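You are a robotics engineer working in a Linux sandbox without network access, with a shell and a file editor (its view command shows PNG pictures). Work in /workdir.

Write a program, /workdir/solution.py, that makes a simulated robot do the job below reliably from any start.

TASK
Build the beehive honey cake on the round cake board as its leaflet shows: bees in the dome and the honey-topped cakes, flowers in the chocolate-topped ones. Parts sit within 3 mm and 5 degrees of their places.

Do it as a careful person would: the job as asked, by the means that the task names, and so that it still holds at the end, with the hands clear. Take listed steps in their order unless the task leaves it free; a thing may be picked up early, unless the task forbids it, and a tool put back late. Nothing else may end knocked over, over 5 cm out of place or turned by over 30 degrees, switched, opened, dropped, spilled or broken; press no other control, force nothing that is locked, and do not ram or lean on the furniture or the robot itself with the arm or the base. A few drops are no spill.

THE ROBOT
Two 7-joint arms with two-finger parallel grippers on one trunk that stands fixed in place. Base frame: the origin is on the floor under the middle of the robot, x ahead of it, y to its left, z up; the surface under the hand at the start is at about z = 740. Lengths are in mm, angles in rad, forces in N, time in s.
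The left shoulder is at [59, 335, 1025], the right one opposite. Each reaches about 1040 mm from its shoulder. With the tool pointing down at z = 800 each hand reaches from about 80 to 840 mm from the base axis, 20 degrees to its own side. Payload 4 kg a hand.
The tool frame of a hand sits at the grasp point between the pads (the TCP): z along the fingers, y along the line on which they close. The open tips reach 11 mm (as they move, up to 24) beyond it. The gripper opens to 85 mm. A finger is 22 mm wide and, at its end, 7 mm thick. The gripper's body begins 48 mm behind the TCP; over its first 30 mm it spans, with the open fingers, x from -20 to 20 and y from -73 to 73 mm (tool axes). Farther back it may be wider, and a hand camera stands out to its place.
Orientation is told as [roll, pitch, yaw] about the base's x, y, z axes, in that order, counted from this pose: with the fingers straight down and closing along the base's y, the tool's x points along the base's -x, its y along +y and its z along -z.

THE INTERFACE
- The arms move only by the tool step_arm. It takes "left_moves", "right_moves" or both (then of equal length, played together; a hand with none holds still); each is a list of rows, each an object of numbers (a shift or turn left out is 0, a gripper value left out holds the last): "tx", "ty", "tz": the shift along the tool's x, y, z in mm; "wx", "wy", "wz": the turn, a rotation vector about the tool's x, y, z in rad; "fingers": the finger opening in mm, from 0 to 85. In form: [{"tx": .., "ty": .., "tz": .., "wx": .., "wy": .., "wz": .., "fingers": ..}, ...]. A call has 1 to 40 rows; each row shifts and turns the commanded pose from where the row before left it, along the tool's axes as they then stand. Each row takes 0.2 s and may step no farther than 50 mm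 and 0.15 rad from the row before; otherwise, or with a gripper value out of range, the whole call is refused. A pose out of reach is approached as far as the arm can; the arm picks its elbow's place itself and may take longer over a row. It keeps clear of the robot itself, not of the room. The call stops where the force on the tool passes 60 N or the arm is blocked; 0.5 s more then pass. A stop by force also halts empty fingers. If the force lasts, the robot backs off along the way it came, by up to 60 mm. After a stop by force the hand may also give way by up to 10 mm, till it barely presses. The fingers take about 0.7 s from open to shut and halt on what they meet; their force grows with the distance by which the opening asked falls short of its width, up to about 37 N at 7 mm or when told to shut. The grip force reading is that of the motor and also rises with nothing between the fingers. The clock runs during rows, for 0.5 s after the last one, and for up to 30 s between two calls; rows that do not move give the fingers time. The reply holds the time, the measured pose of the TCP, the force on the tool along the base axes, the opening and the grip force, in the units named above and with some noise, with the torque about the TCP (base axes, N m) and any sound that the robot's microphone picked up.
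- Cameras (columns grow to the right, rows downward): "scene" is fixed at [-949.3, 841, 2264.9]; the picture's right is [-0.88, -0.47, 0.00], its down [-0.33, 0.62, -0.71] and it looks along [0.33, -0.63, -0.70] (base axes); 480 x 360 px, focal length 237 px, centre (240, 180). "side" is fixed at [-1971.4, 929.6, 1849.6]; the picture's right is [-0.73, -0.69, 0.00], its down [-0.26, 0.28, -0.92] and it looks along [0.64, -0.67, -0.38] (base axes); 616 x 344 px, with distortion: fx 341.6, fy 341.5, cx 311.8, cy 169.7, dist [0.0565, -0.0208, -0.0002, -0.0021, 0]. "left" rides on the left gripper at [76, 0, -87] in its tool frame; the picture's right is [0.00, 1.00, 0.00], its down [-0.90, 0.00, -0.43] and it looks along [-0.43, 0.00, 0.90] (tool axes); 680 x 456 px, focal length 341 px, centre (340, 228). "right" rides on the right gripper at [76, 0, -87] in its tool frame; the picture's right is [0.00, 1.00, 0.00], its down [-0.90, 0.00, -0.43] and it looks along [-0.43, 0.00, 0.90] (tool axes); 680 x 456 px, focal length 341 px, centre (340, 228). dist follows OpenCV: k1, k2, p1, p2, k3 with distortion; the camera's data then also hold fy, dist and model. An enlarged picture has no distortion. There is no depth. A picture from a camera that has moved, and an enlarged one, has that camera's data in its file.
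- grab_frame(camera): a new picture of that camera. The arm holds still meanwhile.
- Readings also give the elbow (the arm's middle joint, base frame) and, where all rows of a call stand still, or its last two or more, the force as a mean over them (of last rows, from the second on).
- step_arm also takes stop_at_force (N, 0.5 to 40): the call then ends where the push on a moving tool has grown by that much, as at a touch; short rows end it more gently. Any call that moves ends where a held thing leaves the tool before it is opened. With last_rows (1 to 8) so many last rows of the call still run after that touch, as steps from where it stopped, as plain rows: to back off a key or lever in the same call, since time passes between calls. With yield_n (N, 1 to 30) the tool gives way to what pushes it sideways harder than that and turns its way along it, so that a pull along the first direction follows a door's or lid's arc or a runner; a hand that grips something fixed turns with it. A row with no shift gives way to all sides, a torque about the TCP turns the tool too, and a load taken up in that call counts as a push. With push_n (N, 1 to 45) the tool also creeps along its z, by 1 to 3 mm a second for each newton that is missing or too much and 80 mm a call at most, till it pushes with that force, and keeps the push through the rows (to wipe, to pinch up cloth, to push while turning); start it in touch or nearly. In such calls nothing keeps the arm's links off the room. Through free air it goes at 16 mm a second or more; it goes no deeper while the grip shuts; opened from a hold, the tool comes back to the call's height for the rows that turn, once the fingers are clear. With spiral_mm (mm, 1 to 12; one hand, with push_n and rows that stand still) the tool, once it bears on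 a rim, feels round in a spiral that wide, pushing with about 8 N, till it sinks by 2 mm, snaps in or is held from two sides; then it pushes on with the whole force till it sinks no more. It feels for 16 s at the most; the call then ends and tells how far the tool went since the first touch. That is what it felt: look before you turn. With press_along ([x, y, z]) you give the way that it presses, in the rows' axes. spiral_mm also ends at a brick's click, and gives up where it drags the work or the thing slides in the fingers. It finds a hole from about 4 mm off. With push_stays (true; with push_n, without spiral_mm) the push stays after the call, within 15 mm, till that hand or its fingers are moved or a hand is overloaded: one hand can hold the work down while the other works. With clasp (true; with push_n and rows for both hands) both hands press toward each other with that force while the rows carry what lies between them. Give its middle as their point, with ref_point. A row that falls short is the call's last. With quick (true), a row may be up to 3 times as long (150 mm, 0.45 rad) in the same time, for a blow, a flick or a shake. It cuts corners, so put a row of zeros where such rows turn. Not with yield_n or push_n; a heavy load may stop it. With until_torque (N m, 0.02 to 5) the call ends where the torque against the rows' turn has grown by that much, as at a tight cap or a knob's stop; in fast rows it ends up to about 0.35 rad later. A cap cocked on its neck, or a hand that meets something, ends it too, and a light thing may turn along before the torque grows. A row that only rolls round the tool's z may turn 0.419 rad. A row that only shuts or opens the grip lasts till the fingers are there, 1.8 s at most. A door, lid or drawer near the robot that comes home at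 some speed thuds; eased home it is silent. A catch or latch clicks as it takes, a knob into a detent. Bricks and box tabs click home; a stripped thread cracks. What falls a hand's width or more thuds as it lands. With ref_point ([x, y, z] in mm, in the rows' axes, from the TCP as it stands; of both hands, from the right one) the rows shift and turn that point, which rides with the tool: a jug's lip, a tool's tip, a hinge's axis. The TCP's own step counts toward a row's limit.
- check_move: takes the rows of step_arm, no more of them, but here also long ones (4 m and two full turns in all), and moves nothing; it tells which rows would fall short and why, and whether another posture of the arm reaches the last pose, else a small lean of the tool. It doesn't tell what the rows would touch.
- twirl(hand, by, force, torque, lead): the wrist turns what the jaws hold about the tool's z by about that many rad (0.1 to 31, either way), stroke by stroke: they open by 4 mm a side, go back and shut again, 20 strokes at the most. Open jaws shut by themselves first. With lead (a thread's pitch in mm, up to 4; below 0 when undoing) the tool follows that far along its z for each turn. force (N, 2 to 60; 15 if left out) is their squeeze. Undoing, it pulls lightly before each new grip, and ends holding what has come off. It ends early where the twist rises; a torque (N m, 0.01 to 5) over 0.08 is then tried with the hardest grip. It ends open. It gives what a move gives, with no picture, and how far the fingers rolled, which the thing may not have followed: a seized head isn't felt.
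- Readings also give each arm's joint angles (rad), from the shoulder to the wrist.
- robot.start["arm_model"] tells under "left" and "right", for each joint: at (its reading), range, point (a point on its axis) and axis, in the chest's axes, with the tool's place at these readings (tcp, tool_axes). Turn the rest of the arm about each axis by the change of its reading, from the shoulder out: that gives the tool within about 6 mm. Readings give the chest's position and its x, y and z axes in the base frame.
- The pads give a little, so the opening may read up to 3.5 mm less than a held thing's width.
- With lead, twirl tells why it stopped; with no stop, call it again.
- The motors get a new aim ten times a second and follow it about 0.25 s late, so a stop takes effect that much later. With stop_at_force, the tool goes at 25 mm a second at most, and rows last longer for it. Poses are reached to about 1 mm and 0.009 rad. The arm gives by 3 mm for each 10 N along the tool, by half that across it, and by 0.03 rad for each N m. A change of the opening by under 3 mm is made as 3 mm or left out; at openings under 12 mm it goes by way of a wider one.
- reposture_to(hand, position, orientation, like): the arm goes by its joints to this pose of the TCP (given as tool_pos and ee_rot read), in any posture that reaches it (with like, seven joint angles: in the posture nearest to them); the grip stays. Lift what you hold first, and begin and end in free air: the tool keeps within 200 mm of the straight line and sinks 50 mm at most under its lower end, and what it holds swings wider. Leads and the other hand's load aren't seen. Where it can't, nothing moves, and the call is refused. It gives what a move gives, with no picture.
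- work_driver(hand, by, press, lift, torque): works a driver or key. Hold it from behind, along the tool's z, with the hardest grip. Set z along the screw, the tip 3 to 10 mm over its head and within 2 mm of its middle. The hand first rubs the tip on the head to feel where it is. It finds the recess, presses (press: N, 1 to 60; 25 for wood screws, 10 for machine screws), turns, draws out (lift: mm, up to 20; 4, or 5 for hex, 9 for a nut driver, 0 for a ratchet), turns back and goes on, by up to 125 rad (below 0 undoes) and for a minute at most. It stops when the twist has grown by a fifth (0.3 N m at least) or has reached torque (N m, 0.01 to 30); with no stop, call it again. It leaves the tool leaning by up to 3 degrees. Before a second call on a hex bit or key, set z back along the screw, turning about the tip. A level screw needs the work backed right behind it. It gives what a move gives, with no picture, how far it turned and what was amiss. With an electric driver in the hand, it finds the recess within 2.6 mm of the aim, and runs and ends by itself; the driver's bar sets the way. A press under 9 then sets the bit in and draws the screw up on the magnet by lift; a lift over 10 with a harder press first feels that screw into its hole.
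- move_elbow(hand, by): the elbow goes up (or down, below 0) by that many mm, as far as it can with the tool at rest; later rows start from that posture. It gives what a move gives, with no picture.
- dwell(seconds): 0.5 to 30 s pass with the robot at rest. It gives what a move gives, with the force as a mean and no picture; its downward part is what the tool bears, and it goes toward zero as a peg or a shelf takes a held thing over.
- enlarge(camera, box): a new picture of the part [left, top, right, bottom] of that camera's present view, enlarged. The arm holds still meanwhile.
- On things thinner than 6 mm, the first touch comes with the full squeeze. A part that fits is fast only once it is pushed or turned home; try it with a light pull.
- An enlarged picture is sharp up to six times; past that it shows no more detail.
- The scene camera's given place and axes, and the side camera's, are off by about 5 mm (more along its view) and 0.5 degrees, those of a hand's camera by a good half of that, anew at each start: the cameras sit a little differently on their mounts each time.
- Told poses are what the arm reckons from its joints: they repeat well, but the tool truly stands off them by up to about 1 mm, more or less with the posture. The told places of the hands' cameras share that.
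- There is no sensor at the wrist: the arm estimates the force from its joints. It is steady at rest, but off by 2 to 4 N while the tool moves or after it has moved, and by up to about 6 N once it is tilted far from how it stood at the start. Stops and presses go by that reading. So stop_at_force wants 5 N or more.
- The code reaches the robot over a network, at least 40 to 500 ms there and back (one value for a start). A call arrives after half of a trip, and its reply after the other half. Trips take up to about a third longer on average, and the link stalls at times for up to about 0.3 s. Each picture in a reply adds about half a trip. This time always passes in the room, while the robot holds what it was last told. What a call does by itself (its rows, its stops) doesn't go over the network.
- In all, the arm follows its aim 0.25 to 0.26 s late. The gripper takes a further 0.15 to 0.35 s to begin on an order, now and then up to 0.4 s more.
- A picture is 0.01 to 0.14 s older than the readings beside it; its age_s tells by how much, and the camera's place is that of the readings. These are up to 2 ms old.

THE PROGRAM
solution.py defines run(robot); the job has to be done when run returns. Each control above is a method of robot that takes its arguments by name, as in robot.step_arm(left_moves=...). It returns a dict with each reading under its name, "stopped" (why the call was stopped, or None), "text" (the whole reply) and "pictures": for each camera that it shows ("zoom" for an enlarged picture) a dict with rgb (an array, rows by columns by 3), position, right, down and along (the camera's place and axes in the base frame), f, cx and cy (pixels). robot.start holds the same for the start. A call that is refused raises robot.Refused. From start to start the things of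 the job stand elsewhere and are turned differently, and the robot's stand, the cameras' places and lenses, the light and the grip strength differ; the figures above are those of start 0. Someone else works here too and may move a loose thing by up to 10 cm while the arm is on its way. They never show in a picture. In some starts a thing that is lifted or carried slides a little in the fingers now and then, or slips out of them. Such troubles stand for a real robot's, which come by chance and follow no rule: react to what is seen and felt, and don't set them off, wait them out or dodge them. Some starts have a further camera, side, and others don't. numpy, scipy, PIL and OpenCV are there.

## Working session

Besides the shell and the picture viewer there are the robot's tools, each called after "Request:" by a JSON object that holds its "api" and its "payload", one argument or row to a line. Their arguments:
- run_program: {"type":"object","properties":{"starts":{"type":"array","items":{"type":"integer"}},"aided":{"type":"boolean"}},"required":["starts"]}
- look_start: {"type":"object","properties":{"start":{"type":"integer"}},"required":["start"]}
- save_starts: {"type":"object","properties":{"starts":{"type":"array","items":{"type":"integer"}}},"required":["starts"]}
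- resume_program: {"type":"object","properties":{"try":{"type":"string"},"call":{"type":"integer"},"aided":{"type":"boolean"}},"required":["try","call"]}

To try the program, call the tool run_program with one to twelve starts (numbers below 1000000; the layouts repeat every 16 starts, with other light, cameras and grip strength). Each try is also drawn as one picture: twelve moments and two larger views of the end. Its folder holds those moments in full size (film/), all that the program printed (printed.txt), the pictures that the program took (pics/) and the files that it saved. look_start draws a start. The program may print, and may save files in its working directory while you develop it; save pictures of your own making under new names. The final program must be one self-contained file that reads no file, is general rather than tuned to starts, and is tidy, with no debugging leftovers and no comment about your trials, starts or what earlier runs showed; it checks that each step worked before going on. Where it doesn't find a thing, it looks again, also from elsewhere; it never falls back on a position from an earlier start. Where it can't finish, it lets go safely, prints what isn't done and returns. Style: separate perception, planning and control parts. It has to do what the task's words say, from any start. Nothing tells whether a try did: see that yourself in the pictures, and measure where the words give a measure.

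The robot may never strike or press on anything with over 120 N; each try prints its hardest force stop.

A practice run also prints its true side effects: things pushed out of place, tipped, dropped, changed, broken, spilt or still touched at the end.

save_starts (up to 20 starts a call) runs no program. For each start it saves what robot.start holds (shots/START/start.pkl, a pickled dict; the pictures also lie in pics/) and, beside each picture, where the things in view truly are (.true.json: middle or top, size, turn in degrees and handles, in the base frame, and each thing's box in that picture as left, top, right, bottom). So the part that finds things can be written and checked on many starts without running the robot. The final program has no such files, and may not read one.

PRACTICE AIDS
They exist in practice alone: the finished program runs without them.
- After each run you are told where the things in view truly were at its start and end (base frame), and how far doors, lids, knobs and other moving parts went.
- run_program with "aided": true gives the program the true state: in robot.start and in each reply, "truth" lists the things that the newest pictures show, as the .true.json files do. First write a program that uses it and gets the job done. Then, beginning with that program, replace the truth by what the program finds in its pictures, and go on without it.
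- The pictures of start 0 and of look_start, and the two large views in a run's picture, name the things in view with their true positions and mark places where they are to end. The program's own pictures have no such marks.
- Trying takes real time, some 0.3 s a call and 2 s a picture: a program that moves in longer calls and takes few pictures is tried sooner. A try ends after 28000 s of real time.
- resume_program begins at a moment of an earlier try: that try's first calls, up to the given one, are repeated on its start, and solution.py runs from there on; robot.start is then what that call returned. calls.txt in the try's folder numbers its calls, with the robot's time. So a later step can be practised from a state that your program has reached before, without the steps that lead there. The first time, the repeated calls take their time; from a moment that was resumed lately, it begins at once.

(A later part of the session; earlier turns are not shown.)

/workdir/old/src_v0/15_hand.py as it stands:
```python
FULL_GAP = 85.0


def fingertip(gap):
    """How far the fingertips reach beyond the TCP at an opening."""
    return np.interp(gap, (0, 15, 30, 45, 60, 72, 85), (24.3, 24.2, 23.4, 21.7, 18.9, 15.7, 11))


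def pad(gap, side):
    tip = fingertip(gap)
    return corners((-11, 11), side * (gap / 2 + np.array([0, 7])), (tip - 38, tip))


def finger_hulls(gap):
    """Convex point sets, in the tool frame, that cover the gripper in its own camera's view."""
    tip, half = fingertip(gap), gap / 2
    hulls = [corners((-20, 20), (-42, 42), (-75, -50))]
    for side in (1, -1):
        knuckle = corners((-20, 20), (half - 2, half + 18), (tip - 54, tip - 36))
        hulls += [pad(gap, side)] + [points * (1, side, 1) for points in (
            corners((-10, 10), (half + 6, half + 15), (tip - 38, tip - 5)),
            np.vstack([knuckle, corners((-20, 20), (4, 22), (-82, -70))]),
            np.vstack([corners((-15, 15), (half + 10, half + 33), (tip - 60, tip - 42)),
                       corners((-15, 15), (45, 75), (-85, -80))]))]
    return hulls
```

View /workdir/view/a.png

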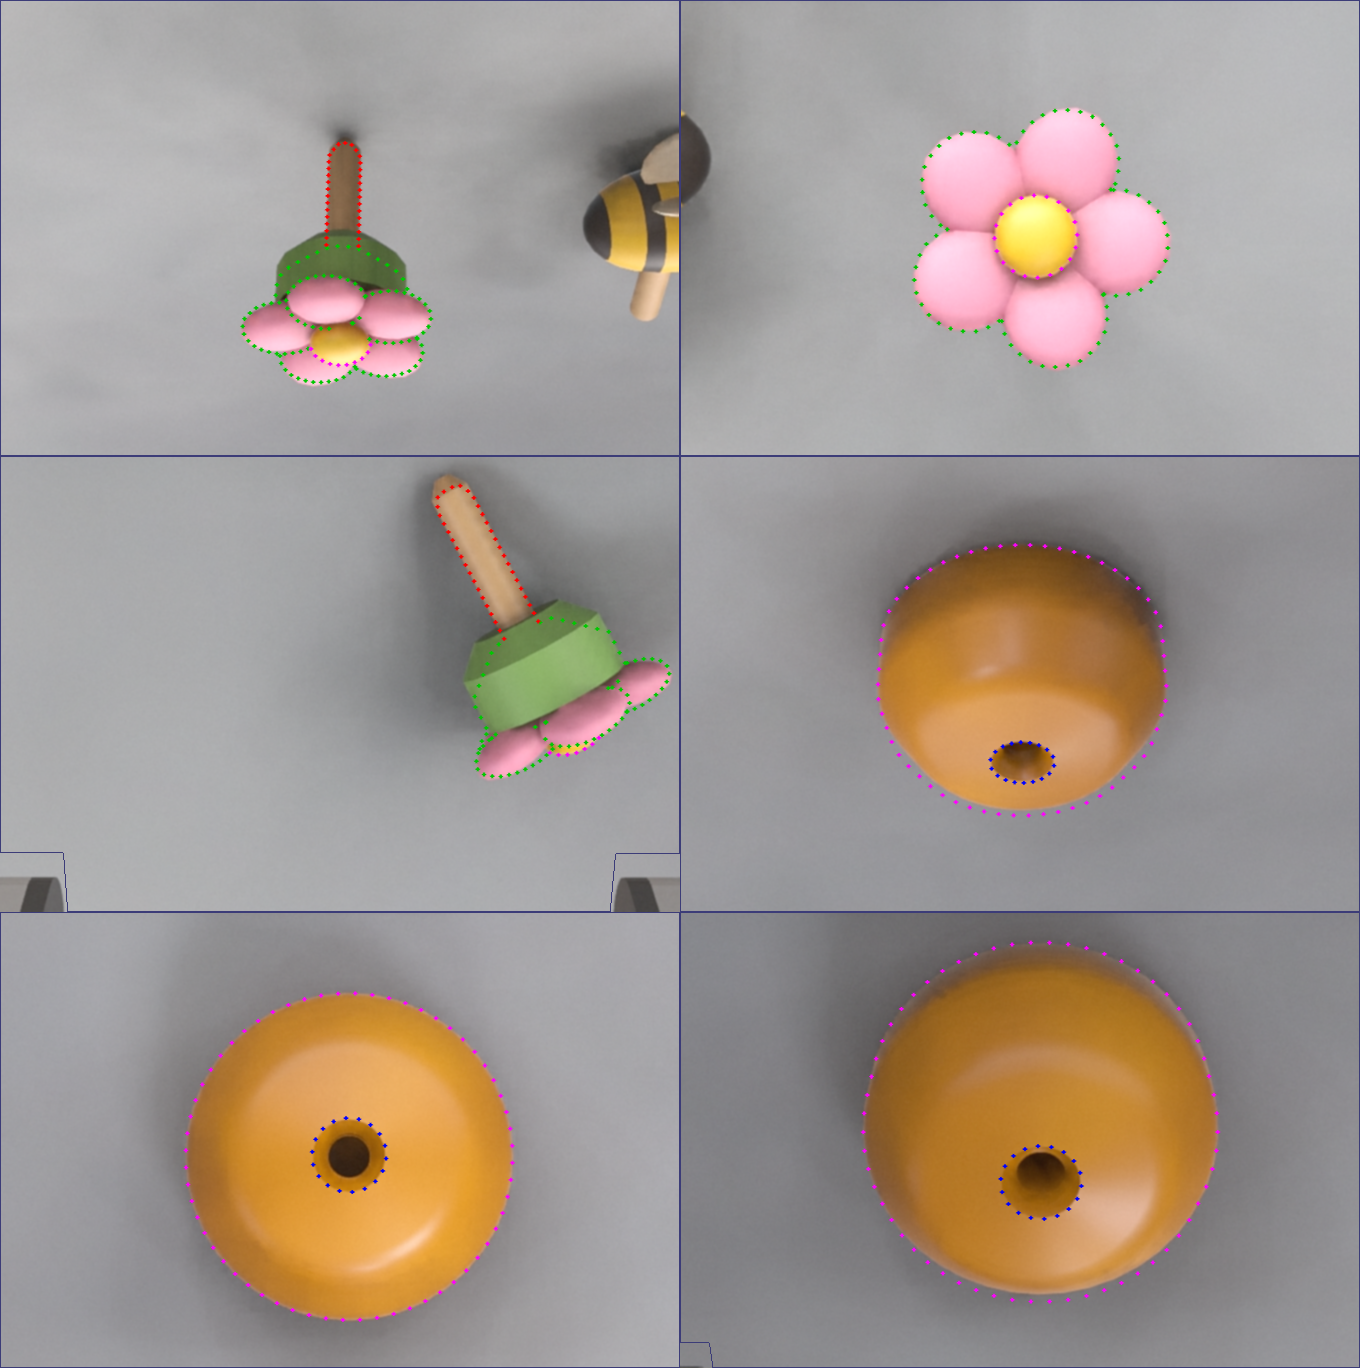

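```bash
cd /workdir && ls && wc -l src/*.py && cat src/00_geometry.py src/10_kit.py src/15_hand.py
```

```text
build.py
dev
old
pics
runs
shots
solution.py
src
start0
tools_overview.py
view
  108 src/00_geometry.py
  226 src/10_kit.py
   43 src/15_hand.py
  259 src/20_vision.py
  159 src/25_detect.py
   68 src/30_arm_model.py
   79 src/40_control.py
  942 total
"""Builds the beehive honey cake on its board, in the order of the leaflet.

The file has six parts: geometry, the kit, perception, planning, control and the job.
Lengths are in mm, angles in rad, forces in N; poses are 4 x 4 matrices in the base frame.
"""
import copy
import itertools
from collections import namedtuple
from dataclasses import dataclass, field

import cv2
import numpy as np
from scipy.spatial import ConvexHull
from scipy.spatial.transform import Rotation

# ======================================================================================
# Geometry
# ======================================================================================

X, Y, Z = np.eye(3)
TAU = 2 * np.pi
DEGREE = TAU / 360
norm = np.linalg.norm
inv = np.linalg.inv


def unit(vectors):
    vectors = np.asarray(vectors, float)
    return vectors / np.maximum(norm(vectors, axis=-1, keepdims=True), 1e-12)


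def spin(vector):
    """Rotation matrix of a rotation vector."""
    return cv2.Rodrigues(np.asarray(vector, float))[0]


def spin_vector(rotation):
    return Rotation.from_matrix(rotation[:3, :3]).as_rotvec()


def frame(position=(0, 0, 0), rotation=np.eye(3)):
    pose = np.eye(4)
    pose[:3, :3], pose[:3, 3] = rotation, position
    return pose


def level(position, yaw=0.0):
    return frame(position, spin(yaw * Z))


def shifted(pose, shift):
    return frame(pose[:3, 3] + shift, pose[:3, :3])


def apply(pose, points):
    return np.asarray(points, float) @ pose[:3, :3].T + pose[:3, 3]


def wrap(angle, period=TAU):
    return (angle + period / 2) % period - period / 2


def heading(angles):
    """Level unit vectors at these angles from the x axis."""
    angles = np.asarray(angles, float)
    return np.stack([np.cos(angles), np.sin(angles), np.zeros_like(angles)], -1)


def around(count):
    return np.arange(count) * TAU / count


def swing(source, target):
    """Rotation vector of the shortest turn from one direction to another."""
    axis = np.cross(source, target)
    return unit(axis) * np.arctan2(norm(axis), source @ target)


def tilt_of(pose):
    return np.arccos(np.clip(pose[2, 2], -1, 1))


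def yaw_of(pose):
    """The part of a pose's rotation that is a turn about z."""
    return np.arctan2(pose[1, 0] - pose[0, 1], pose[0, 0] + pose[1, 1])


def flat_distance(a, b):
    return norm(np.asarray(a)[..., :2] - np.asarray(b)[..., :2], axis=-1)


def corners(xs, ys, zs):
    return np.array(list(itertools.product(xs, ys, zs)), float)


def glide(start, end, stride, turns=0, via=None):
    """Poses from start to end in steps no longer than the stride, optionally by way of a point.
    The z axis swings the short way; the twist about it gets that many extra turns."""
    lean = swing(start[:3, 2], end[:3, 2])
    twist = yaw_of((spin(lean) @ start[:3, :3]).T @ end[:3, :3]) + turns * TAU
    points = np.array([start[:3, 3], start[:3, 3] if via is None else via, end[:3, 3]])
    run = np.r_[0, np.cumsum(norm(np.diff(points, axis=0), axis=1) + 1e-6)]
    count = int(max(run[-1] / stride, np.hypot(norm(lean), twist) / 0.14)) + 1
    return [frame([np.interp(share * run[-1], run, values) for values in points.T],
                  spin(share * lean) @ start[:3, :3] @ spin(share * twist * Z))
            for share in np.arange(1, count + 1) / count]


# ======================================================================================
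# The kit: shapes of the parts, the board, the rack and the hand
# ======================================================================================

TABLE = 740.0
BOARD_HEIGHT, POCKET_CIRCLE, POCKET_DEPTH = 26, 91, 5
RACK_HEIGHT, RACK_HOLES = 24, np.outer(np.arange(-3, 4), 45 * X)

# Tones of a picture in which outlines are sought; ANY stands for a step of any colour.
BRIGHT, ORANGE, PURPLE, WARM, ANY = range(5)

Outline = namedtuple("Outline", "points tangents falling tones")


class Piece:
    """A convex, one-coloured piece of a shape. Its tone is above (sign 1) or below
    (sign -1) that of what surrounds it. A flat piece is a hole's mouth and faces up."""

    def __init__(self, vertices, tone=None, sign=1, samples=40):
        self.vertices, self.tone, self.sign, self.samples = vertices, tone, sign, samples
        self.centre = vertices.mean(0)
        self.flat = np.ptp(vertices[:, 2]) < 1e-6
        if not self.flat:
            self.faces = np.unique(ConvexHull(vertices).equations.round(4), axis=0)

    def outline(self, eye):
        along = unit(self.centre - eye)
        across = unit(np.cross(along, np.eye(3)[np.argmin(abs(along))]))
        rays = self.vertices - eye
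        image = rays @ np.c_[across, np.cross(along, across)] / (rays @ along)[:, None]
        hull = cv2.convexHull(np.float32(1000 * image), returnPoints=False).ravel()
        loop = np.r_[hull, hull[0]]
        run = np.r_[0, np.cumsum(norm(np.diff(image[loop], axis=0), axis=1))]
        at = np.interp((np.arange(self.samples) + 0.5) / self.samples * run[-1],
                       run, np.arange(len(loop)))
        first, second = (self.vertices[loop[at.astype(int) + i]] for i in (0, 1))
        points = first + (at % 1)[:, None] * (second - first)
        return Outline(points, unit(second - first), self.sign * unit(points - self.centre),
                       np.full(self.samples, self.tone))

    def hides(self, points, eye):
        """Which of the points have this piece between them and the eye."""
        start = points @ self.faces[:, :3].T + self.faces[:, 3] + 0.15
        slope = self.faces[:, :3] @ eye + self.faces[:, 3] + 0.15 - start
        crossing = -start / np.where(slope == 0, 1e-9, slope)
        enter = np.where(slope < 0, crossing, 0).max(1)
        leave = np.where(slope >= 0, crossing, 1).min(1)
        return np.maximum(enter, 0) < np.minimum(leave, 1)


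class Shape:
    WAYS = unit(np.vstack([Z, -Z, *(heading(around(24)) + rise * Z
                                    for rise in (-1.7, -0.6, 0, 0.6, 1.7))]))

    def __init__(self, *pieces):
        self.pieces = pieces
        cloud = np.vstack([piece.vertices for piece in pieces])
        self.reach = norm(cloud, axis=1).max()
        self.extents = (self.WAYS @ cloud.T).max(1)
        self.hull = Piece(cloud[np.unique(np.argmax(self.WAYS @ cloud.T, axis=1))])

    def distance(self, pose, points):
        """How far points lie outside the shape's hull."""
        return (apply(inv(pose), points) @ self.WAYS.T - self.extents).max(-1)

    def squashed(self, way, share):
        """The shape pressed to a share of its width along a level direction."""
        press = np.eye(3) - (1 - share) * np.outer(way, way)
        return Shape(*(Piece(piece.vertices @ press, piece.tone, piece.sign, piece.samples)
                       for piece in self.pieces))

    def outline(self, pose, eye):
        """The outlines seen from the eye, in the base frame."""
        eye = apply(inv(pose), eye)
        drawn = [piece for piece in self.pieces if piece.tone is not None]
        points, tangents, falling, tones = map(
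            np.concatenate, zip(*(piece.outline(eye) for piece in drawn)))
        counts = [piece.samples for piece in drawn]
        owners = np.repeat([-1 if piece.flat else self.pieces.index(piece) for piece in drawn],
                           counts)
        seen = np.repeat([not piece.flat or unit(eye - piece.centre)[2] > 0.3
                          for piece in drawn], counts)
        for index, piece in enumerate(self.pieces):
            others = seen & (owners >= 0) & (owners != index)
            if not piece.flat and others.any():
                seen[others] = ~piece.hides(points[others], eye)
        turn = pose[:3, :3].T
        return Outline(apply(pose, points[seen]), tangents[seen] @ turn, falling[seen] @ turn,
                       tones[seen])


def lathe(*profile, sides=72):
    """Vertices of a solid of revolution from its (radius, z) profile."""
    return np.vstack([radius * heading(around(sides)) + z * Z for radius, z in profile])


def hexagon(*profile):
    """Vertices of a six-sided solid with flats facing x, from its (apothem, z) profile."""
    return np.vstack([apothem / np.cos(TAU / 12) * heading(around(6) + TAU / 12) + z * Z
                      for apothem, z in profile])


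def ellipsoid(radius, half_length, start=-1.0, end=1.0):
    """Vertices of the slice of an ellipsoid round z between two shares of its half length."""
    low, high = np.arcsin([start, end])
    latitudes = np.linspace(low, high, 2 + int((high - low) / 0.35))
    return lathe(*zip(radius * np.cos(latitudes), half_length * np.sin(latitudes)), sides=18)


def rests(height, yaws=(0.0,), lie=np.eye(3)):
    """Poses in which a thing rests on a surface, with its origin at that height."""
    return [frame(height * Z, spin(yaw * Z) @ lie) for yaw in yaws]


@dataclass(eq=False)
class Kind:
    """A sort of thing. Cakes have their origin under their middle, toppers in their head,
    the board and the rack in the middle of their top."""
    name: str
    shape: Shape
    radius: float
    height: float            # of the top over the origin
    cue: Piece               # its rough outline from above, as it rests on a surface
    rests: list
    count: int = 1
    folds: int = 0           # its symmetry about z; 0 if it is round
    bore: float = 0.0        # radius of a ring's hole
    tip: float = 0.0         # depth of a topper's point under the origin
    seat: float = 0.0        # height of a topper's origin over the mouth of its hole


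def layer(name, radius, bore=0.0, folds=0):
    pieces = [Piece(lathe((radius - 0.9, 14.2), (radius - 2.4, 16)), BRIGHT, samples=60),
              Piece(lathe((radius - 1, 0), (radius, 2), (radius, 12.5), sides=24))]
    if bore:
        pieces.append(Piece(lathe((bore - 0.2, 16)), BRIGHT, -1, 60))
    return Kind(name, Shape(*pieces), radius, 16, Piece(lathe((radius - 1, 15)), BRIGHT, 1, 120),
                rests(0), folds=folds, bore=bore)


def dome():
    profile = (19.3, 0), (20, 1), (20, 10), (18.5, 15), (15.5, 19), (11, 21.3), (4.2, 22)
    shape = Shape(Piece(lathe(*profile), ORANGE, samples=60),
                  Piece(lathe((4.3, 22)), BRIGHT, -1, 18))
    return Kind("dome", shape, 20, 22, Piece(lathe((20.5, 10)), ORANGE, 1, 60), rests(0))


def comb(name, tone):
    shape = Shape(Piece(hexagon((21.55, 29.2), (21.55, 30.8), (20.35, 32)), tone, samples=72),
                  Piece(hexagon((21.5, 0), (21.5, 28))),
                  Piece(hexagon((3.87, 32)), BRIGHT, -1, 18))
    return Kind(name, shape, 22, 32, Piece(lathe((23, 30)), tone, 1, 60),
                rests(0, around(36)[:6]), count=3, folds=6)


def stick(top, tip):
    return Piece(lathe((2, top), (2, 1.5 - tip), (1.2, -tip), sides=16), ANY, samples=44)


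def bee():
    lengthwise = spin(TAU / 4 * Y).T
    borders = np.array([-11.5, -9.6, -8.0, -3.6, -1.0, 1.5, 4.1, 8.5, 11.5]) / 11.5
    pieces = [Piece(ellipsoid(7, 11.5, start, end) @ lengthwise,
                    *((BRIGHT, -1) if i % 2 else (ORANGE, 1)), samples=24)
              for i, (start, end) in enumerate(zip(borders, borders[1:]))]
    for side in (1, -1):
        wing = frame((-1.8, 3.3 * side, 8.2), spin(-0.35 * side * Z) @ spin(0.6 * side * X))
        pieces.append(Piece(apply(wing, ellipsoid(1, 0.7) * (6.3, 3.6, 1))))
    lying = [pose for side in (1, -1) for pose in rests(7, around(16), spin(side * TAU / 4 * X))]
    return Kind("sugar bee", Shape(*pieces, stick(-6, 24)), 11.5, 10.5,
                Piece(lathe((8.5, 8)), ORANGE), lying + rests(24, around(12)),
                count=4, folds=1, tip=24, seat=6.5)


def flower():
    pieces = [Piece(ellipsoid(4.8, 2.3) + 7 * way, PURPLE, samples=26)
              for way in heading(around(5))]
    pieces += [Piece(ellipsoid(3.7, 2.3) + 1.5 * Z, ORANGE, samples=20),
               Piece(lathe((8, -1.5), (8, -6), (3.5, -10), sides=16), PURPLE, -1, 36)]
    lying = [pose for roll in (0, TAU / 10)
             for pose in rests(10, around(16), spin(72 * DEGREE * Y) @ spin(roll * Z))]
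    return Kind("sugar flower", Shape(*pieces, stick(-9, 27)), 11.2, 4,
                Piece(lathe((10, 27)), PURPLE), rests(27, around(20)[:4]) + lying,
                count=3, folds=5, tip=27, seat=10)


def board():
    rim = lathe((125.4, -BOARD_HEIGHT), (126.4, -24), (126.4, -1), (125.4, 0), sides=120)
    shape = Shape(Piece(rim, WARM, samples=90), Piece(lathe((59.6, -0.5)), BRIGHT, -1, 72),
                  *(Piece(hexagon((23, -0.5)) + POCKET_CIRCLE * way, BRIGHT, -1, 36)
                    for way in heading(around(6))))
    return Kind("board", shape, 126, 0, Piece(lathe((128, 20)), WARM, 1, 160),
                rests(BOARD_HEIGHT, np.arange(-120, -60, 3) * DEGREE), folds=6)


def rack():
    sides = (-155, 155), (-19, 19)
    shape = Shape(Piece(corners(*sides, (-RACK_HEIGHT, 0)), WARM, samples=90),
                  *(Piece(lathe((2.4, 0), sides=16) + hole, BRIGHT, -1, 12) for hole in RACK_HOLES))
    return Kind("rack", shape, 155, 0, Piece(corners(*sides, (RACK_HEIGHT,)), ORANGE, 1, 160),
                rests(RACK_HEIGHT, np.arange(-4, 5) * DEGREE), folds=2)


DOORWAY = layer("doorway layer", 58, 30, folds=1)
LAYERS = [DOORWAY, layer("widest plain layer", 55, 27), layer("wide layer", 50, 23),
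          layer("medium layer", 44, 19), layer("narrow layer", 37, 14), layer("solid layer", 29)]
HONEY, CHOCOLATE = comb("honey-topped cake", ORANGE), comb("chocolate-topped cake", PURPLE)
DOME, BEE, FLOWER, BOARD, RACK = dome(), bee(), flower(), board(), rack()
KINDS = [BOARD, RACK, *LAYERS, HONEY, CHOCOLATE, DOME, BEE, FLOWER]


@dataclass(eq=False)
class Thing:
    kind: Kind
    pose: np.ndarray
    base: "Thing" = None     # what it was put on or into; None on the table

    @property
    def position(self):
        return self.pose[:3, 3]

    @property
    def hull(self):
        return apply(self.pose, self.kind.shape.hull.vertices)


FULL_GAP = 85.0
POINTING_DOWN = np.diag([-1.0, 1.0, -1.0])


def fingertip(gap):
    """How far the fingertips reach beyond the TCP at an opening."""
    return np.interp(gap, (0, 15, 30, 45, 60, 72, 85), (24.3, 24.2, 23.4, 21.7, 18.9, 15.7, 11))


def pad_shape(gap):
    """Both pads in the tool frame, as they look, with their rounded ends."""
    end = fingertip(gap) + 1.5
    profile = [(6 + 5 * np.cos(angle), end - 5 + 5 * np.sin(angle))
               for angle in np.linspace(0, TAU / 4, 6)] + [(11, end - 37)]
    pad = np.vstack([corners((-x, x), gap / 2 + np.array([0.15, 6.75]), (z,)) for x, z in profile])
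    return Shape(*(Piece(pad * (1, side, 1), ANY, samples=80) for side in (1, -1)))


def finger_hulls(gap):
    """Convex point sets, in the tool frame, that cover the gripper in its own camera's view."""
    tip, half = fingertip(gap), gap / 2
    finger = [corners((-11, 11), (half, half + 7), (tip - 38, tip + 1)),
              corners((-10, 10), (half + 6, half + 15), (tip - 38, tip - 5)),
              np.vstack([corners((-20, 20), (half - 2, half + 18), (tip - 54, tip - 36)),
                         corners((-20, 20), (4, 22), (-82, -70))]),
              np.vstack([corners((-15, 15), (half + 10, half + 33), (tip - 60, tip - 42)),
                         corners((-15, 15), (45, 75), (-85, -80))])]
    palm = corners((-20, 20), (-42, 42), (-75, -50))
    return [palm] + [points * (1, side, 1) for points in finger for side in (1, -1)]


def hand_balls(gap):
    """Balls (x, y, z, radius) in the tool frame that cover the hand, its camera and the wrist."""
    tip, half = fingertip(gap), gap / 2
    paired = [(x, half + 3.5, tip - 3.5, 3.5) for x in (-8, -2.7, 2.7, 8)]
    paired += [(x, half + 6.5, tip - up, 7) for x in (-5, 5) for up in (12, 22, 32)]
    paired += [(x, half + out, tip - up, 14) for x in (-6, 6) for out, up in ((8, 50), (19, 56))]
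    paired += [(0, 34 + half / 2, -56, 19), (0, 55, -80, 20), (0, 20, -70, 24), (57, 24, -152, 30)]
    single = [(83, 0, -98, 24), (52, 0, -108, 24), (-38, 0, -99, 23), (0, 0, -100, 36),
              (0, 0, -135, 42), (0, 0, -180, 48), (0, 0, -240, 52), (0, 0, -310, 60)]
    return np.vstack([paired, np.array(paired) * (1, -1, 1, 1), single])
```

```bash
cd /workdir && cat src/20_vision.py src/25_detect.py
```

```text
# ======================================================================================
# Perception
# ======================================================================================

PICTURE_SIZE = np.array([680, 456])
TONE_STEPS = np.array([14.0, 22.0, 0.045, 0.09, 14.0])   # the least step that counts as an edge

Fit = namedtuple("Fit", "pose quality seen")
Matches = namedtuple("Matches", "points normals pixels weights seen")


def table_colour(rgb):
    """The colour of the grey table, which fills most of a wide picture."""
    colours = np.log(rgb[:rgb.shape[0] * 6 // 10:3, ::3].reshape(-1, 3) + 4.0)
    warmth = colours[:, 0] - colours[:, 2]
    grey = colours[abs(warmth - np.percentile(warmth, 20)) < 0.06]
    return np.exp(np.median(grey - grey[:, 1:2], axis=0) + np.median(grey[:, 1]))


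def sample(image, pixels):
    pixels = np.float32(pixels)
    return cv2.remap(image, pixels[..., 0], pixels[..., 1], cv2.INTER_LINEAR,
                     borderMode=cv2.BORDER_REPLICATE)


class Camera:
    """A hand's camera: its pose on the tool, its lens and its colour cast."""

    def __init__(self, picture, tool):
        axes = Rotation.from_matrix(np.c_[picture["right"], picture["down"], picture["along"]])
        self.mount = inv(tool) @ frame(picture["position"], axes.as_matrix())
        self.focal, self.centre = picture["f"], np.array([picture["cx"], picture["cy"]])
        grey = table_colour(picture["rgb"])
        self.cast = grey / grey[1]

    def box_around(self, tool, points, margin):
        """The part of the picture to enlarge so as to show these points and a margin (mm)."""
        local = apply(inv(tool @ self.mount), points)
        scale = self.focal / np.maximum(local[:, 2:], 1)
        low = np.clip(((local[:, :2] - margin) * scale + self.centre).min(0), 0, PICTURE_SIZE)
        high = np.clip(((local[:, :2] + margin) * scale + self.centre).max(0), 0, PICTURE_SIZE)
        half = PICTURE_SIZE / 2 * np.clip(((high - low) / PICTURE_SIZE).max(), 0.18, 1)
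        middle = np.clip((low + high) / 2, half, PICTURE_SIZE - half)
        return [int(round(value)) for value in (*(middle - half), *(middle + half))]


class View:
    """A picture from a hand's camera, with its tones and the place it was taken from."""

    def __init__(self, picture, camera, tool, gap):
        self.camera, self.tool, self.gap, self.screens = camera, tool, gap, []
        self.focal, self.centre = picture["f"], np.array([picture["cx"], picture["cy"]]) - 0.5
        self.lens = np.array([[self.focal, 0, self.centre[0]], [0, self.focal, self.centre[1]], Z])
        rgb = np.ascontiguousarray(picture["rgb"])
        if picture.get("dist") is not None:
            lens = self.lens.copy()
            lens[1, 1] = picture["fy"]
            rgb = cv2.undistort(rgb, lens, np.array(picture["dist"], float), None, self.lens)
        self.size = np.array(rgb.shape[1::-1])
        self.rgb = cv2.GaussianBlur(np.float32((rgb + 4.0) / camera.cast), (0, 0), 0.7)
        red, green, blue = cv2.split(self.rgb)
        redness, yellowness = np.log(red / green), np.log(green / blue)
        self.tones = cv2.merge([green, red - blue, np.clip(redness - yellowness, -0.25, 0.3),
                                np.clip(redness + yellowness, -0.1, 0.35)])
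        self.clear = self._clear_of_gripper()
        plain = (abs(redness) + abs(yellowness) < 0.1) & (self.clear > 0)
        self.grey = np.median(green[plain][::7] if plain.any() else green)

    @property
    def pose(self):
        return self.tool @ self.camera.mount

    @property
    def eye(self):
        return self.pose[:3, 3]

    def _clear_of_gripper(self):
        mask = np.ones(self.size[::-1], np.uint8)
        for hull in finger_hulls(self.gap):
            self.blank(mask, apply(self.tool, hull))
        return cv2.erode(mask, np.ones((7, 7), np.uint8))

    def blank(self, mask, points):
        cv2.fillConvexPoly(mask, cv2.convexHull(np.int32(self.project(points).round())), 0)

    def changed(self, **fields):
        view = copy.copy(self)
        vars(view).update(fields)
        return view

    def screened(self, subject, things):
        """This view, knowing that the other things may hide parts of the subject."""
        sight = unit(subject.position - self.eye)
        return self.changed(screens=[
            thing for thing in things if thing is not subject
            and norm(np.cross(thing.position - self.eye, sight))
            < thing.kind.shape.reach + subject.kind.shape.reach])

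    def project(self, points):
        local = apply(inv(self.pose), points)
        return local[..., :2] / np.maximum(local[..., 2:], 1) * self.focal + self.centre

    def rays(self, pixels):
        flat = (np.asarray(pixels, float) - self.centre) / self.focal
        return unit(np.concatenate([flat, np.ones_like(flat[..., :1])], -1) @ self.pose[:3, :3].T)

    def at_height(self, points, z):
        """The points moved along their lines of sight to a height."""
        rays = points - self.eye
        return self.eye + rays * (z - self.eye[2]) / rays[..., 2:]

    def pixel_size(self, points):
        return np.maximum((points - self.eye) @ self.pose[:3, 2], 1) / self.focal

    def shows(self, points):
        """Which points lie in the picture, and behind neither the gripper nor a screen."""
        pixels = self.project(points)
        inside = ((pixels > 3) & (pixels < self.size - 4)).all(-1)
        columns, rows = np.clip(pixels, 0, self.size - 1).astype(int).T
        between = abs(apply(inv(self.tool), points)[:, 1]) < self.gap / 2 - 1
        near = norm(points - self.tool[:3, 3], axis=1) < 55
        shown = inside & ((self.clear[rows, columns] > 0) | between & near)
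        for thing in self.screens:
            back = inv(thing.pose)
            shown &= ~thing.kind.shape.hull.hides(apply(back, points), apply(back, self.eye))
        return shown

    def trace(self, shape, pose):
        """A shape's outline here: points, pixels, normals along which the tone falls, tones,
        and the share of the outline that is in view."""
        points, tangents, falling, tones = shape.outline(pose, self.eye)
        pixels, ahead, beside = self.project(
            np.stack([points, points + 0.1 * tangents, points + 0.1 * falling]))
        normals = unit(ahead - pixels) @ np.array([[0, -1], [1, 0]])
        normals *= np.where(((beside - pixels) * normals).sum(1) < 0, -1, 1)[:, None]
        seen = self.shows(points)
        return points[seen], pixels[seen], normals[seen], tones[seen], np.r_[seen, 0].mean()


def match_edges(view, shape, pose, radius):
    """For each point of the outline, the edge in the picture within the radius (mm)."""
    points, pixels, normals, tones, seen = view.trace(shape, pose)
    if len(points) < 8:
        return None
    reach = max(radius / view.pixel_size(points).mean(), 1.5)
    step = max(0.5, reach / 12)
    span = max(2, round(1.2 / step))
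    offsets = np.arange(-round(reach / step) - span, round(reach / step) + span + 1) * step
    lines = pixels[:, None] + offsets[:, None] * normals[:, None]
    sideways = (normals @ np.array([[0, -1], [1, 0]]))[:, None]
    toned, coloured = (sum(sample(image, lines + k * sideways) for k in (-1.3, 0, 1.3)) / 3
                       for image in (view.tones, view.rgb))
    falls = np.dstack([toned[:, :-2 * span] - toned[:, 2 * span:],
                       norm(coloured[:, :-2 * span] - coloured[:, 2 * span:], axis=2) / 1.5])
    rows = np.arange(len(points))
    strength = falls[rows, :, tones] / TONE_STEPS[tones][:, None]
    before, middle, after = strength[:, :-2], strength[:, 1:-1], strength[:, 2:]
    offsets = offsets[span + 1:-span - 1]
    peaks = np.where((middle >= before) & (middle > after), np.maximum(middle, 0), 0)
    best = np.argmax(np.sqrt(peaks) * np.exp(-0.7 * (offsets / reach) ** 2), axis=1)
    before, middle, after = before[rows, best], middle[rows, best], after[rows, best]
    nudge = np.clip((after - before) / np.maximum(4 * middle - 2 * (before + after), 1e-6), -1, 1)
    found = pixels + (offsets[best] + nudge * step)[:, None] * normals
    return Matches(points, normals, found, np.clip(2 * peaks[rows, best] - 0.5, 0, 1), seen)


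def misfit(view, points, matches):
    """How far (mm) each point lies from its matched edge."""
    apart = ((view.project(points) - matches.pixels) * matches.normals).sum(1)
    return apart * view.pixel_size(points)


def slack(shifts, turns, axes=np.eye(3)):
    """The stiffness of a guess that may be off by so much along and about the axes."""
    turned = np.kron(np.eye(2), axes)
    return turned / np.square([*shifts, *turns]) @ turned.T


def refine(views, shape, pose, stiffness, anchor=None, radii=(2.5, 1.5, 1.0, 0.7, 0.7)):
    """Fits a pose to the edges in the views, tied to the anchor with that stiffness."""
    anchor = pose if anchor is None else anchor
    quality = seen = 0.0
    for radius in radii:
        found = [(view, match_edges(view, shape, pose, radius)) for view in views]
        found = [(view, matches, apply(inv(pose), matches.points))
                 for view, matches in found if matches]
        if not found:
            return Fit(pose, 0.0, 0.0)
        for _ in range(3):
            drift = np.r_[pose[:3, 3] - anchor[:3, 3], spin_vector(pose @ inv(anchor))]
            system, load, shares = stiffness.copy(), stiffness @ drift, []
            for view, matches, local in found:
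                points = apply(pose, local)
                errors, grain = misfit(view, points, matches), view.pixel_size(points)
                slant = ((view.project(points) - view.centre) * matches.normals).sum(1)
                pull = np.c_[matches.normals, -slant / view.focal] @ view.pose[:3, :3].T
                rates = np.c_[pull, np.cross(points - pose[:3, 3], pull)]
                noise = 0.12 + 0.3 * grain
                trust = matches.weights / (1 + (errors / np.maximum(noise, radius / 4)) ** 2)
                weighted = rates.T * trust * 40 / len(points) / noise ** 2
                system, load = system + weighted @ rates, load + weighted @ errors
                shares.append(np.mean(matches.weights * (abs(errors) < 0.3 + 0.7 * grain)))
            change = -np.linalg.solve(system, load)
            pose = frame(pose[:3, 3] + change[:3], spin(change[3:]) @ pose[:3, :3])
        quality, seen = np.mean(shares), max(matches.seen for _, matches, _ in found)
    return Fit(pose, quality, seen)


def sweep(view, shape, poses, radius):
    """Slides each pose's outline over the picture, up to the radius (mm) each way.
    Gives (score, pose, pixel shift) for each, the best first."""
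    grain = float(view.pixel_size(poses[0][:3, 3]))
    shrink = min(1.0, grain / max(0.6, radius / 14))
    small = cv2.resize(view.tones / np.float32(TONE_STEPS[:ANY]), None, fx=shrink, fy=shrink,
                       interpolation=cv2.INTER_AREA)
    small = cv2.GaussianBlur(small, (0, 0), 0.8)
    slopes = np.stack(np.gradient(small, axis=(1, 0)), -1)
    slopes /= norm(slopes, axis=-1, keepdims=True) + 0.25
    steps = np.arange(-int(radius / grain * shrink), int(radius / grain * shrink) + 1)
    shifts = np.array(list(itertools.product(steps, steps)))
    results = []
    for pose in poses:
        _, pixels, normals, tones, seen = view.trace(shape, pose)
        if len(pixels) < 8:
            continue
        cells = np.int32((pixels + 0.5) * shrink) + shifts[:, None]
        cells = np.clip(cells, 0, np.array(small.shape[1::-1]) - 1)
        first, second = (-(slopes[cells[..., 1], cells[..., 0], np.where(tones == ANY, tone, tones)]
                           * normals).sum(-1) for tone in (BRIGHT, ORANGE))
        agreement = np.where(tones == ANY, np.maximum(abs(first), abs(second)), first)
        scores = agreement.mean(1) * min(1, 0.6 + seen)
        results.append((scores.max(), pose, shifts[scores.argmax()] / shrink))
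    return sorted(results, key=lambda result: -result[0])


def locate(view, shape, poses, radius, stiffness, keep=2, plane=Z):
    """The best fit of a shape near one of the poses, which may be off by the radius within
    the plane that has the given normal."""
    fits = [Fit(poses[0], 0.0, 0.0)]
    for _, pose, shift in sweep(view, shape, poses, radius)[:keep]:
        ray = view.rays(view.project(pose[:3, 3]) + shift)
        origin = view.eye + ray * ((pose[:3, 3] - view.eye) @ plane) / (ray @ plane)
        fits.append(refine([view], shape, frame(origin, pose[:3, :3]), stiffness))
    return max(fits, key=lambda fit: fit.quality)


def calibrate(camera, views):
    """Corrects the camera's pose on the tool from views of its own pads. Gives the fit."""
    views = [view.changed(tool=np.eye(4), clear=np.ones_like(view.clear)) for view in views]
    pads = pad_shape(views[0].gap)
    loose = slack((5, 5, 5), (0.003,) * 3)
    rough = [refine(views, pads, locate(view, pads, [np.eye(4)], 8, loose).pose, loose,
                    radii=(4, 3, 2, 1)) for view in views]
    fit = max((refine(views, pads, guess.pose, slack((5, 5, 5), (0.03,) * 3),
                      radii=(1.2, 0.8, 0.5, 0.4)) for guess in rough), key=lambda fit: fit.quality)
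    camera.mount = inv(fit.pose) @ camera.mount
    return fit


def overhead(view, z, grain):
    """The view's tones laid out on a level plane: a grid of points, tones and what is seen."""
    steps = np.arange(-1.35, 1.35, grain / (view.eye[2] - z)) * (view.eye[2] - z)
    origin = np.array([*(view.eye[:2] + steps[0]), z])
    to_picture = view.lens @ view.pose[:3, :3].T @ np.c_[grain * X, grain * Y, origin - view.eye]
    blur = max(0.3, 0.6 * grain * view.focal / (view.eye[2] - z))
    tones, seen = (cv2.warpPerspective(image, to_picture, (len(steps),) * 2,
                                       flags=cv2.WARP_INVERSE_MAP | cv2.INTER_LINEAR)
                   for image in (cv2.GaussianBlur(view.tones, (0, 0), blur), view.clear))
    return origin, tones, cv2.erode(seen, np.ones((5, 5), np.uint8))


def spot(view, kind, floor):
    """Level poses on the floor at which the view shows something like the kind's cue."""
    grain, cue = np.clip(kind.radius / 18, 1.8, 5), kind.cue
    origin, tones, seen = overhead(view, floor + cue.centre[2], grain)
    slopes = np.dstack(np.gradient(tones[..., cue.tone] / TONE_STEPS[cue.tone], axis=(1, 0)))
    slopes = np.float32(slopes * (seen / (norm(slopes, axis=-1) + 0.2))[..., None])
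    points, tangents, falling, _ = cue.outline(1e4 * Z)
    normals = np.cross(tangents, Z)
    normals *= np.sign((normals * falling).sum(1, keepdims=True)) / len(points)
    half = int(norm(points[:, :2], axis=1).max() / grain) + 2
    yaws, scores = around(90)[:45] if kind is RACK else [0.0], []
    for yaw in yaws:
        stencil, turn = np.zeros((2 * half + 1, 2 * half + 1, 2), np.float32), spin(yaw * Z).T[:, :2]
        columns, rows = (points @ turn / grain + half).round().astype(int).T
        np.add.at(stencil, (rows, columns), -normals @ turn)
        scores.append(sum(cv2.filter2D(slopes[..., i], -1, stencil[..., i]) for i in (0, 1)))
    score, best = np.max(scores, axis=0), np.argmax(scores, axis=0)
    peaks = np.argwhere((score > 0.3) & (score == cv2.dilate(score, np.ones((half + 3,) * 2))))
    return [level((*(origin[:2] + grain * peak[::-1]), floor), yaws[best[tuple(peak)]])
            for peak in sorted(peaks, key=lambda peak: -score[tuple(peak)])]


def coloured_like(view, thing):
    """Whether the thing's top has the colour of its kind."""
    kind = thing.kind
    piece = kind.shape.pieces[0]
    if kind not in (HONEY, CHOCOLATE, DOME, *LAYERS):
        return True
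    top = lathe(((kind.radius + max(kind.bore, 6)) / 2, piece.vertices[:, 2].max()), sides=24)
    colours = sample(view.rgb, view.project(apply(thing.pose, top))[None])[0]
    red, green, blue = np.log(np.median(colours, axis=0))
    if kind is CHOCOLATE:
        return red - green > 0.08 and red - blue < 0.75 and red < np.log(view.grey) + 0.25
    if kind in LAYERS:
        return red - green < 0.2 and red - blue < 0.45 and green > np.log(view.grey)
    return red - green > 0.1 and green - blue > 0.2 and red > np.log(view.grey)


def overlap(first, second):
    """Whether two things would take up the same room."""
    return any(one.kind.shape.distance(one.pose, other.hull.mean(0)) < 2
               for one, other in ((first, second), (second, first)))


def detect(view, kinds, known=(), floor=TABLE):
    """The things of these kinds that rest on the floor, besides the known ones."""
    found = []
    for kind in kinds:
        tries = 0
        for place in spot(view, kind, floor):
            poses = [place @ rest for rest in kind.rests]
            guess = Thing(kind, poses[0])
            sure = [*known, *(thing for thing, quality in found if quality > SURE)]
            screened = view.screened(guess, sure)
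            middle = apply(place, kind.cue.centre)
            if any(overlap(guess, thing) for thing in sure) or not screened.shows(middle[None])[0]:
                continue
            if kind.tip:
                poses = [frame(view.at_height(middle, pose[2, 3]), pose[:3, :3]) for pose in poses]
            fit = locate(screened, kind.shape, poses, 4 + kind.radius / 12, resting(kind), keep=3)
            thing = Thing(kind, fit.pose)
            if fit.quality > LIKELY and fit.seen > 0.5 and coloured_like(view, thing):
                found.append((thing, fit.quality))
            tries += 1
            if tries > kind.count + 1:
                break
    return [thing for thing, _ in sorted(found, key=lambda entry: -entry[1])]


LIKELY, SURE = 0.5, 0.72


def resting(kind):
    """The stiffness of a guess at a thing that rests on a known surface."""
    tilt = 0.1 if kind.tip else 0.003
    return slack((5, 5, 0.5), (tilt, tilt, 0.3 if kind.folds and kind is not DOORWAY else 1e-3))


def take_stock(views):
    """The things that several of the views agree on, no more of a kind than the kit has."""
    rated = []
    for view in views:
        known = [thing for thing, quality in rated if quality > SURE]
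        for thing in detect(view, KINDS, known):
            if any(thing.kind is other.kind and overlap(thing, other) and not thing.kind.tip
                   for other, _ in rated):
                continue
            shape, others = thing.kind.shape, [other.screened(thing, known) for other in views]
            others = sorted((other for other in others if other.trace(shape, thing.pose)[4] > 0.6),
                            key=lambda other: norm(other.eye - thing.position))[:4]
            fit = refine(others, shape, thing.pose, resting(thing.kind), radii=(3, 2, 1.5))
            rated.append((Thing(thing.kind, fit.pose), fit.quality - 0.15 * (len(others) < 2)))
    things = []
    for thing, quality in sorted(rated, key=lambda entry: -entry[1] - entry[0].kind.radius / 400):
        thing.q = quality
        if (quality > LIKELY and not any(overlap(thing, other) for other in things)
                and sum(other.kind is thing.kind for other in things) < thing.kind.count):
            things.append(thing)
    return things, rated


def stereo_points(first, second, things):
    """Points on whatever two views, a short step to the picture's right apart, show besides
    the known things."""
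    if apply(inv(first.pose), second.eye)[0] < 0:
        first, second = second, first
    right = unit(second.eye - first.eye)
    down = unit(np.cross(first.pose[:3, 2], right))
    axes, span = np.c_[right, down, np.cross(right, down)], 128
    lens = first.lens + span * np.outer(X, Z)
    layers = []
    for view in (first, second):
        open_part = view.clear.copy()
        for thing in things:
            if (view.pixel_size(thing.hull) * view.focal > 20).all():
                view.blank(open_part, thing.hull)
        to_picture = view.lens @ view.pose[:3, :3].T @ axes @ inv(lens)
        grey = np.uint8(np.clip(110 * view.rgb[..., 1] / view.grey, 0, 255))
        layers.append([cv2.warpPerspective(image, to_picture, tuple(view.size + (span, 0)),
                                           flags=cv2.WARP_INVERSE_MAP | cv2.INTER_LINEAR)
                       for image in (grey, cv2.erode(open_part, np.ones((13, 13), np.uint8),
                                                     borderValue=0))])
    (left_grey, left_open), (right_grey, right_open) = layers
    matcher = cv2.StereoSGBM_create(0, span, 7, P1=400, P2=2400, disp12MaxDiff=1,
                                    uniquenessRatio=15, speckleWindowSize=150, speckleRange=1)
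    disparity = matcher.compute(left_grey, right_grey) / 16
    edgy = abs(cv2.Sobel(cv2.blur(left_grey, (3, 3)), cv2.CV_32F, 1, 0)) > 40
    rows, columns = np.nonzero(edgy & (left_open > 0) & (disparity > 8))
    shifts = disparity[rows, columns]
    matches = (columns - shifts).round().astype(int)
    alike = abs(left_grey[rows, columns].astype(int) - right_grey[rows, matches]) < 25
    rays = np.c_[columns, rows, np.ones(len(rows))] @ (axes @ inv(lens)).T
    points = first.eye + rays * (first.focal * norm(second.eye - first.eye) / shifts)[:, None]
    return points[alike & (right_open[rows, matches] > 0)]


def pillars(points):
    """The tops of upright pillars, one to a cell of the table, that cover well-attested points."""
    cells, counts = np.unique(np.floor((points - TABLE * Z) / CELL + 0.5), axis=0, return_counts=True)
    cells = cells[(counts >= 6) & (cells[:, 2] >= 0)][::-1]
    tops = cells[np.unique(cells[:, :2], axis=0, return_index=True)[1]]
    return tops * CELL + (TABLE + CELL / 2) * Z


CELL = 16.0
```

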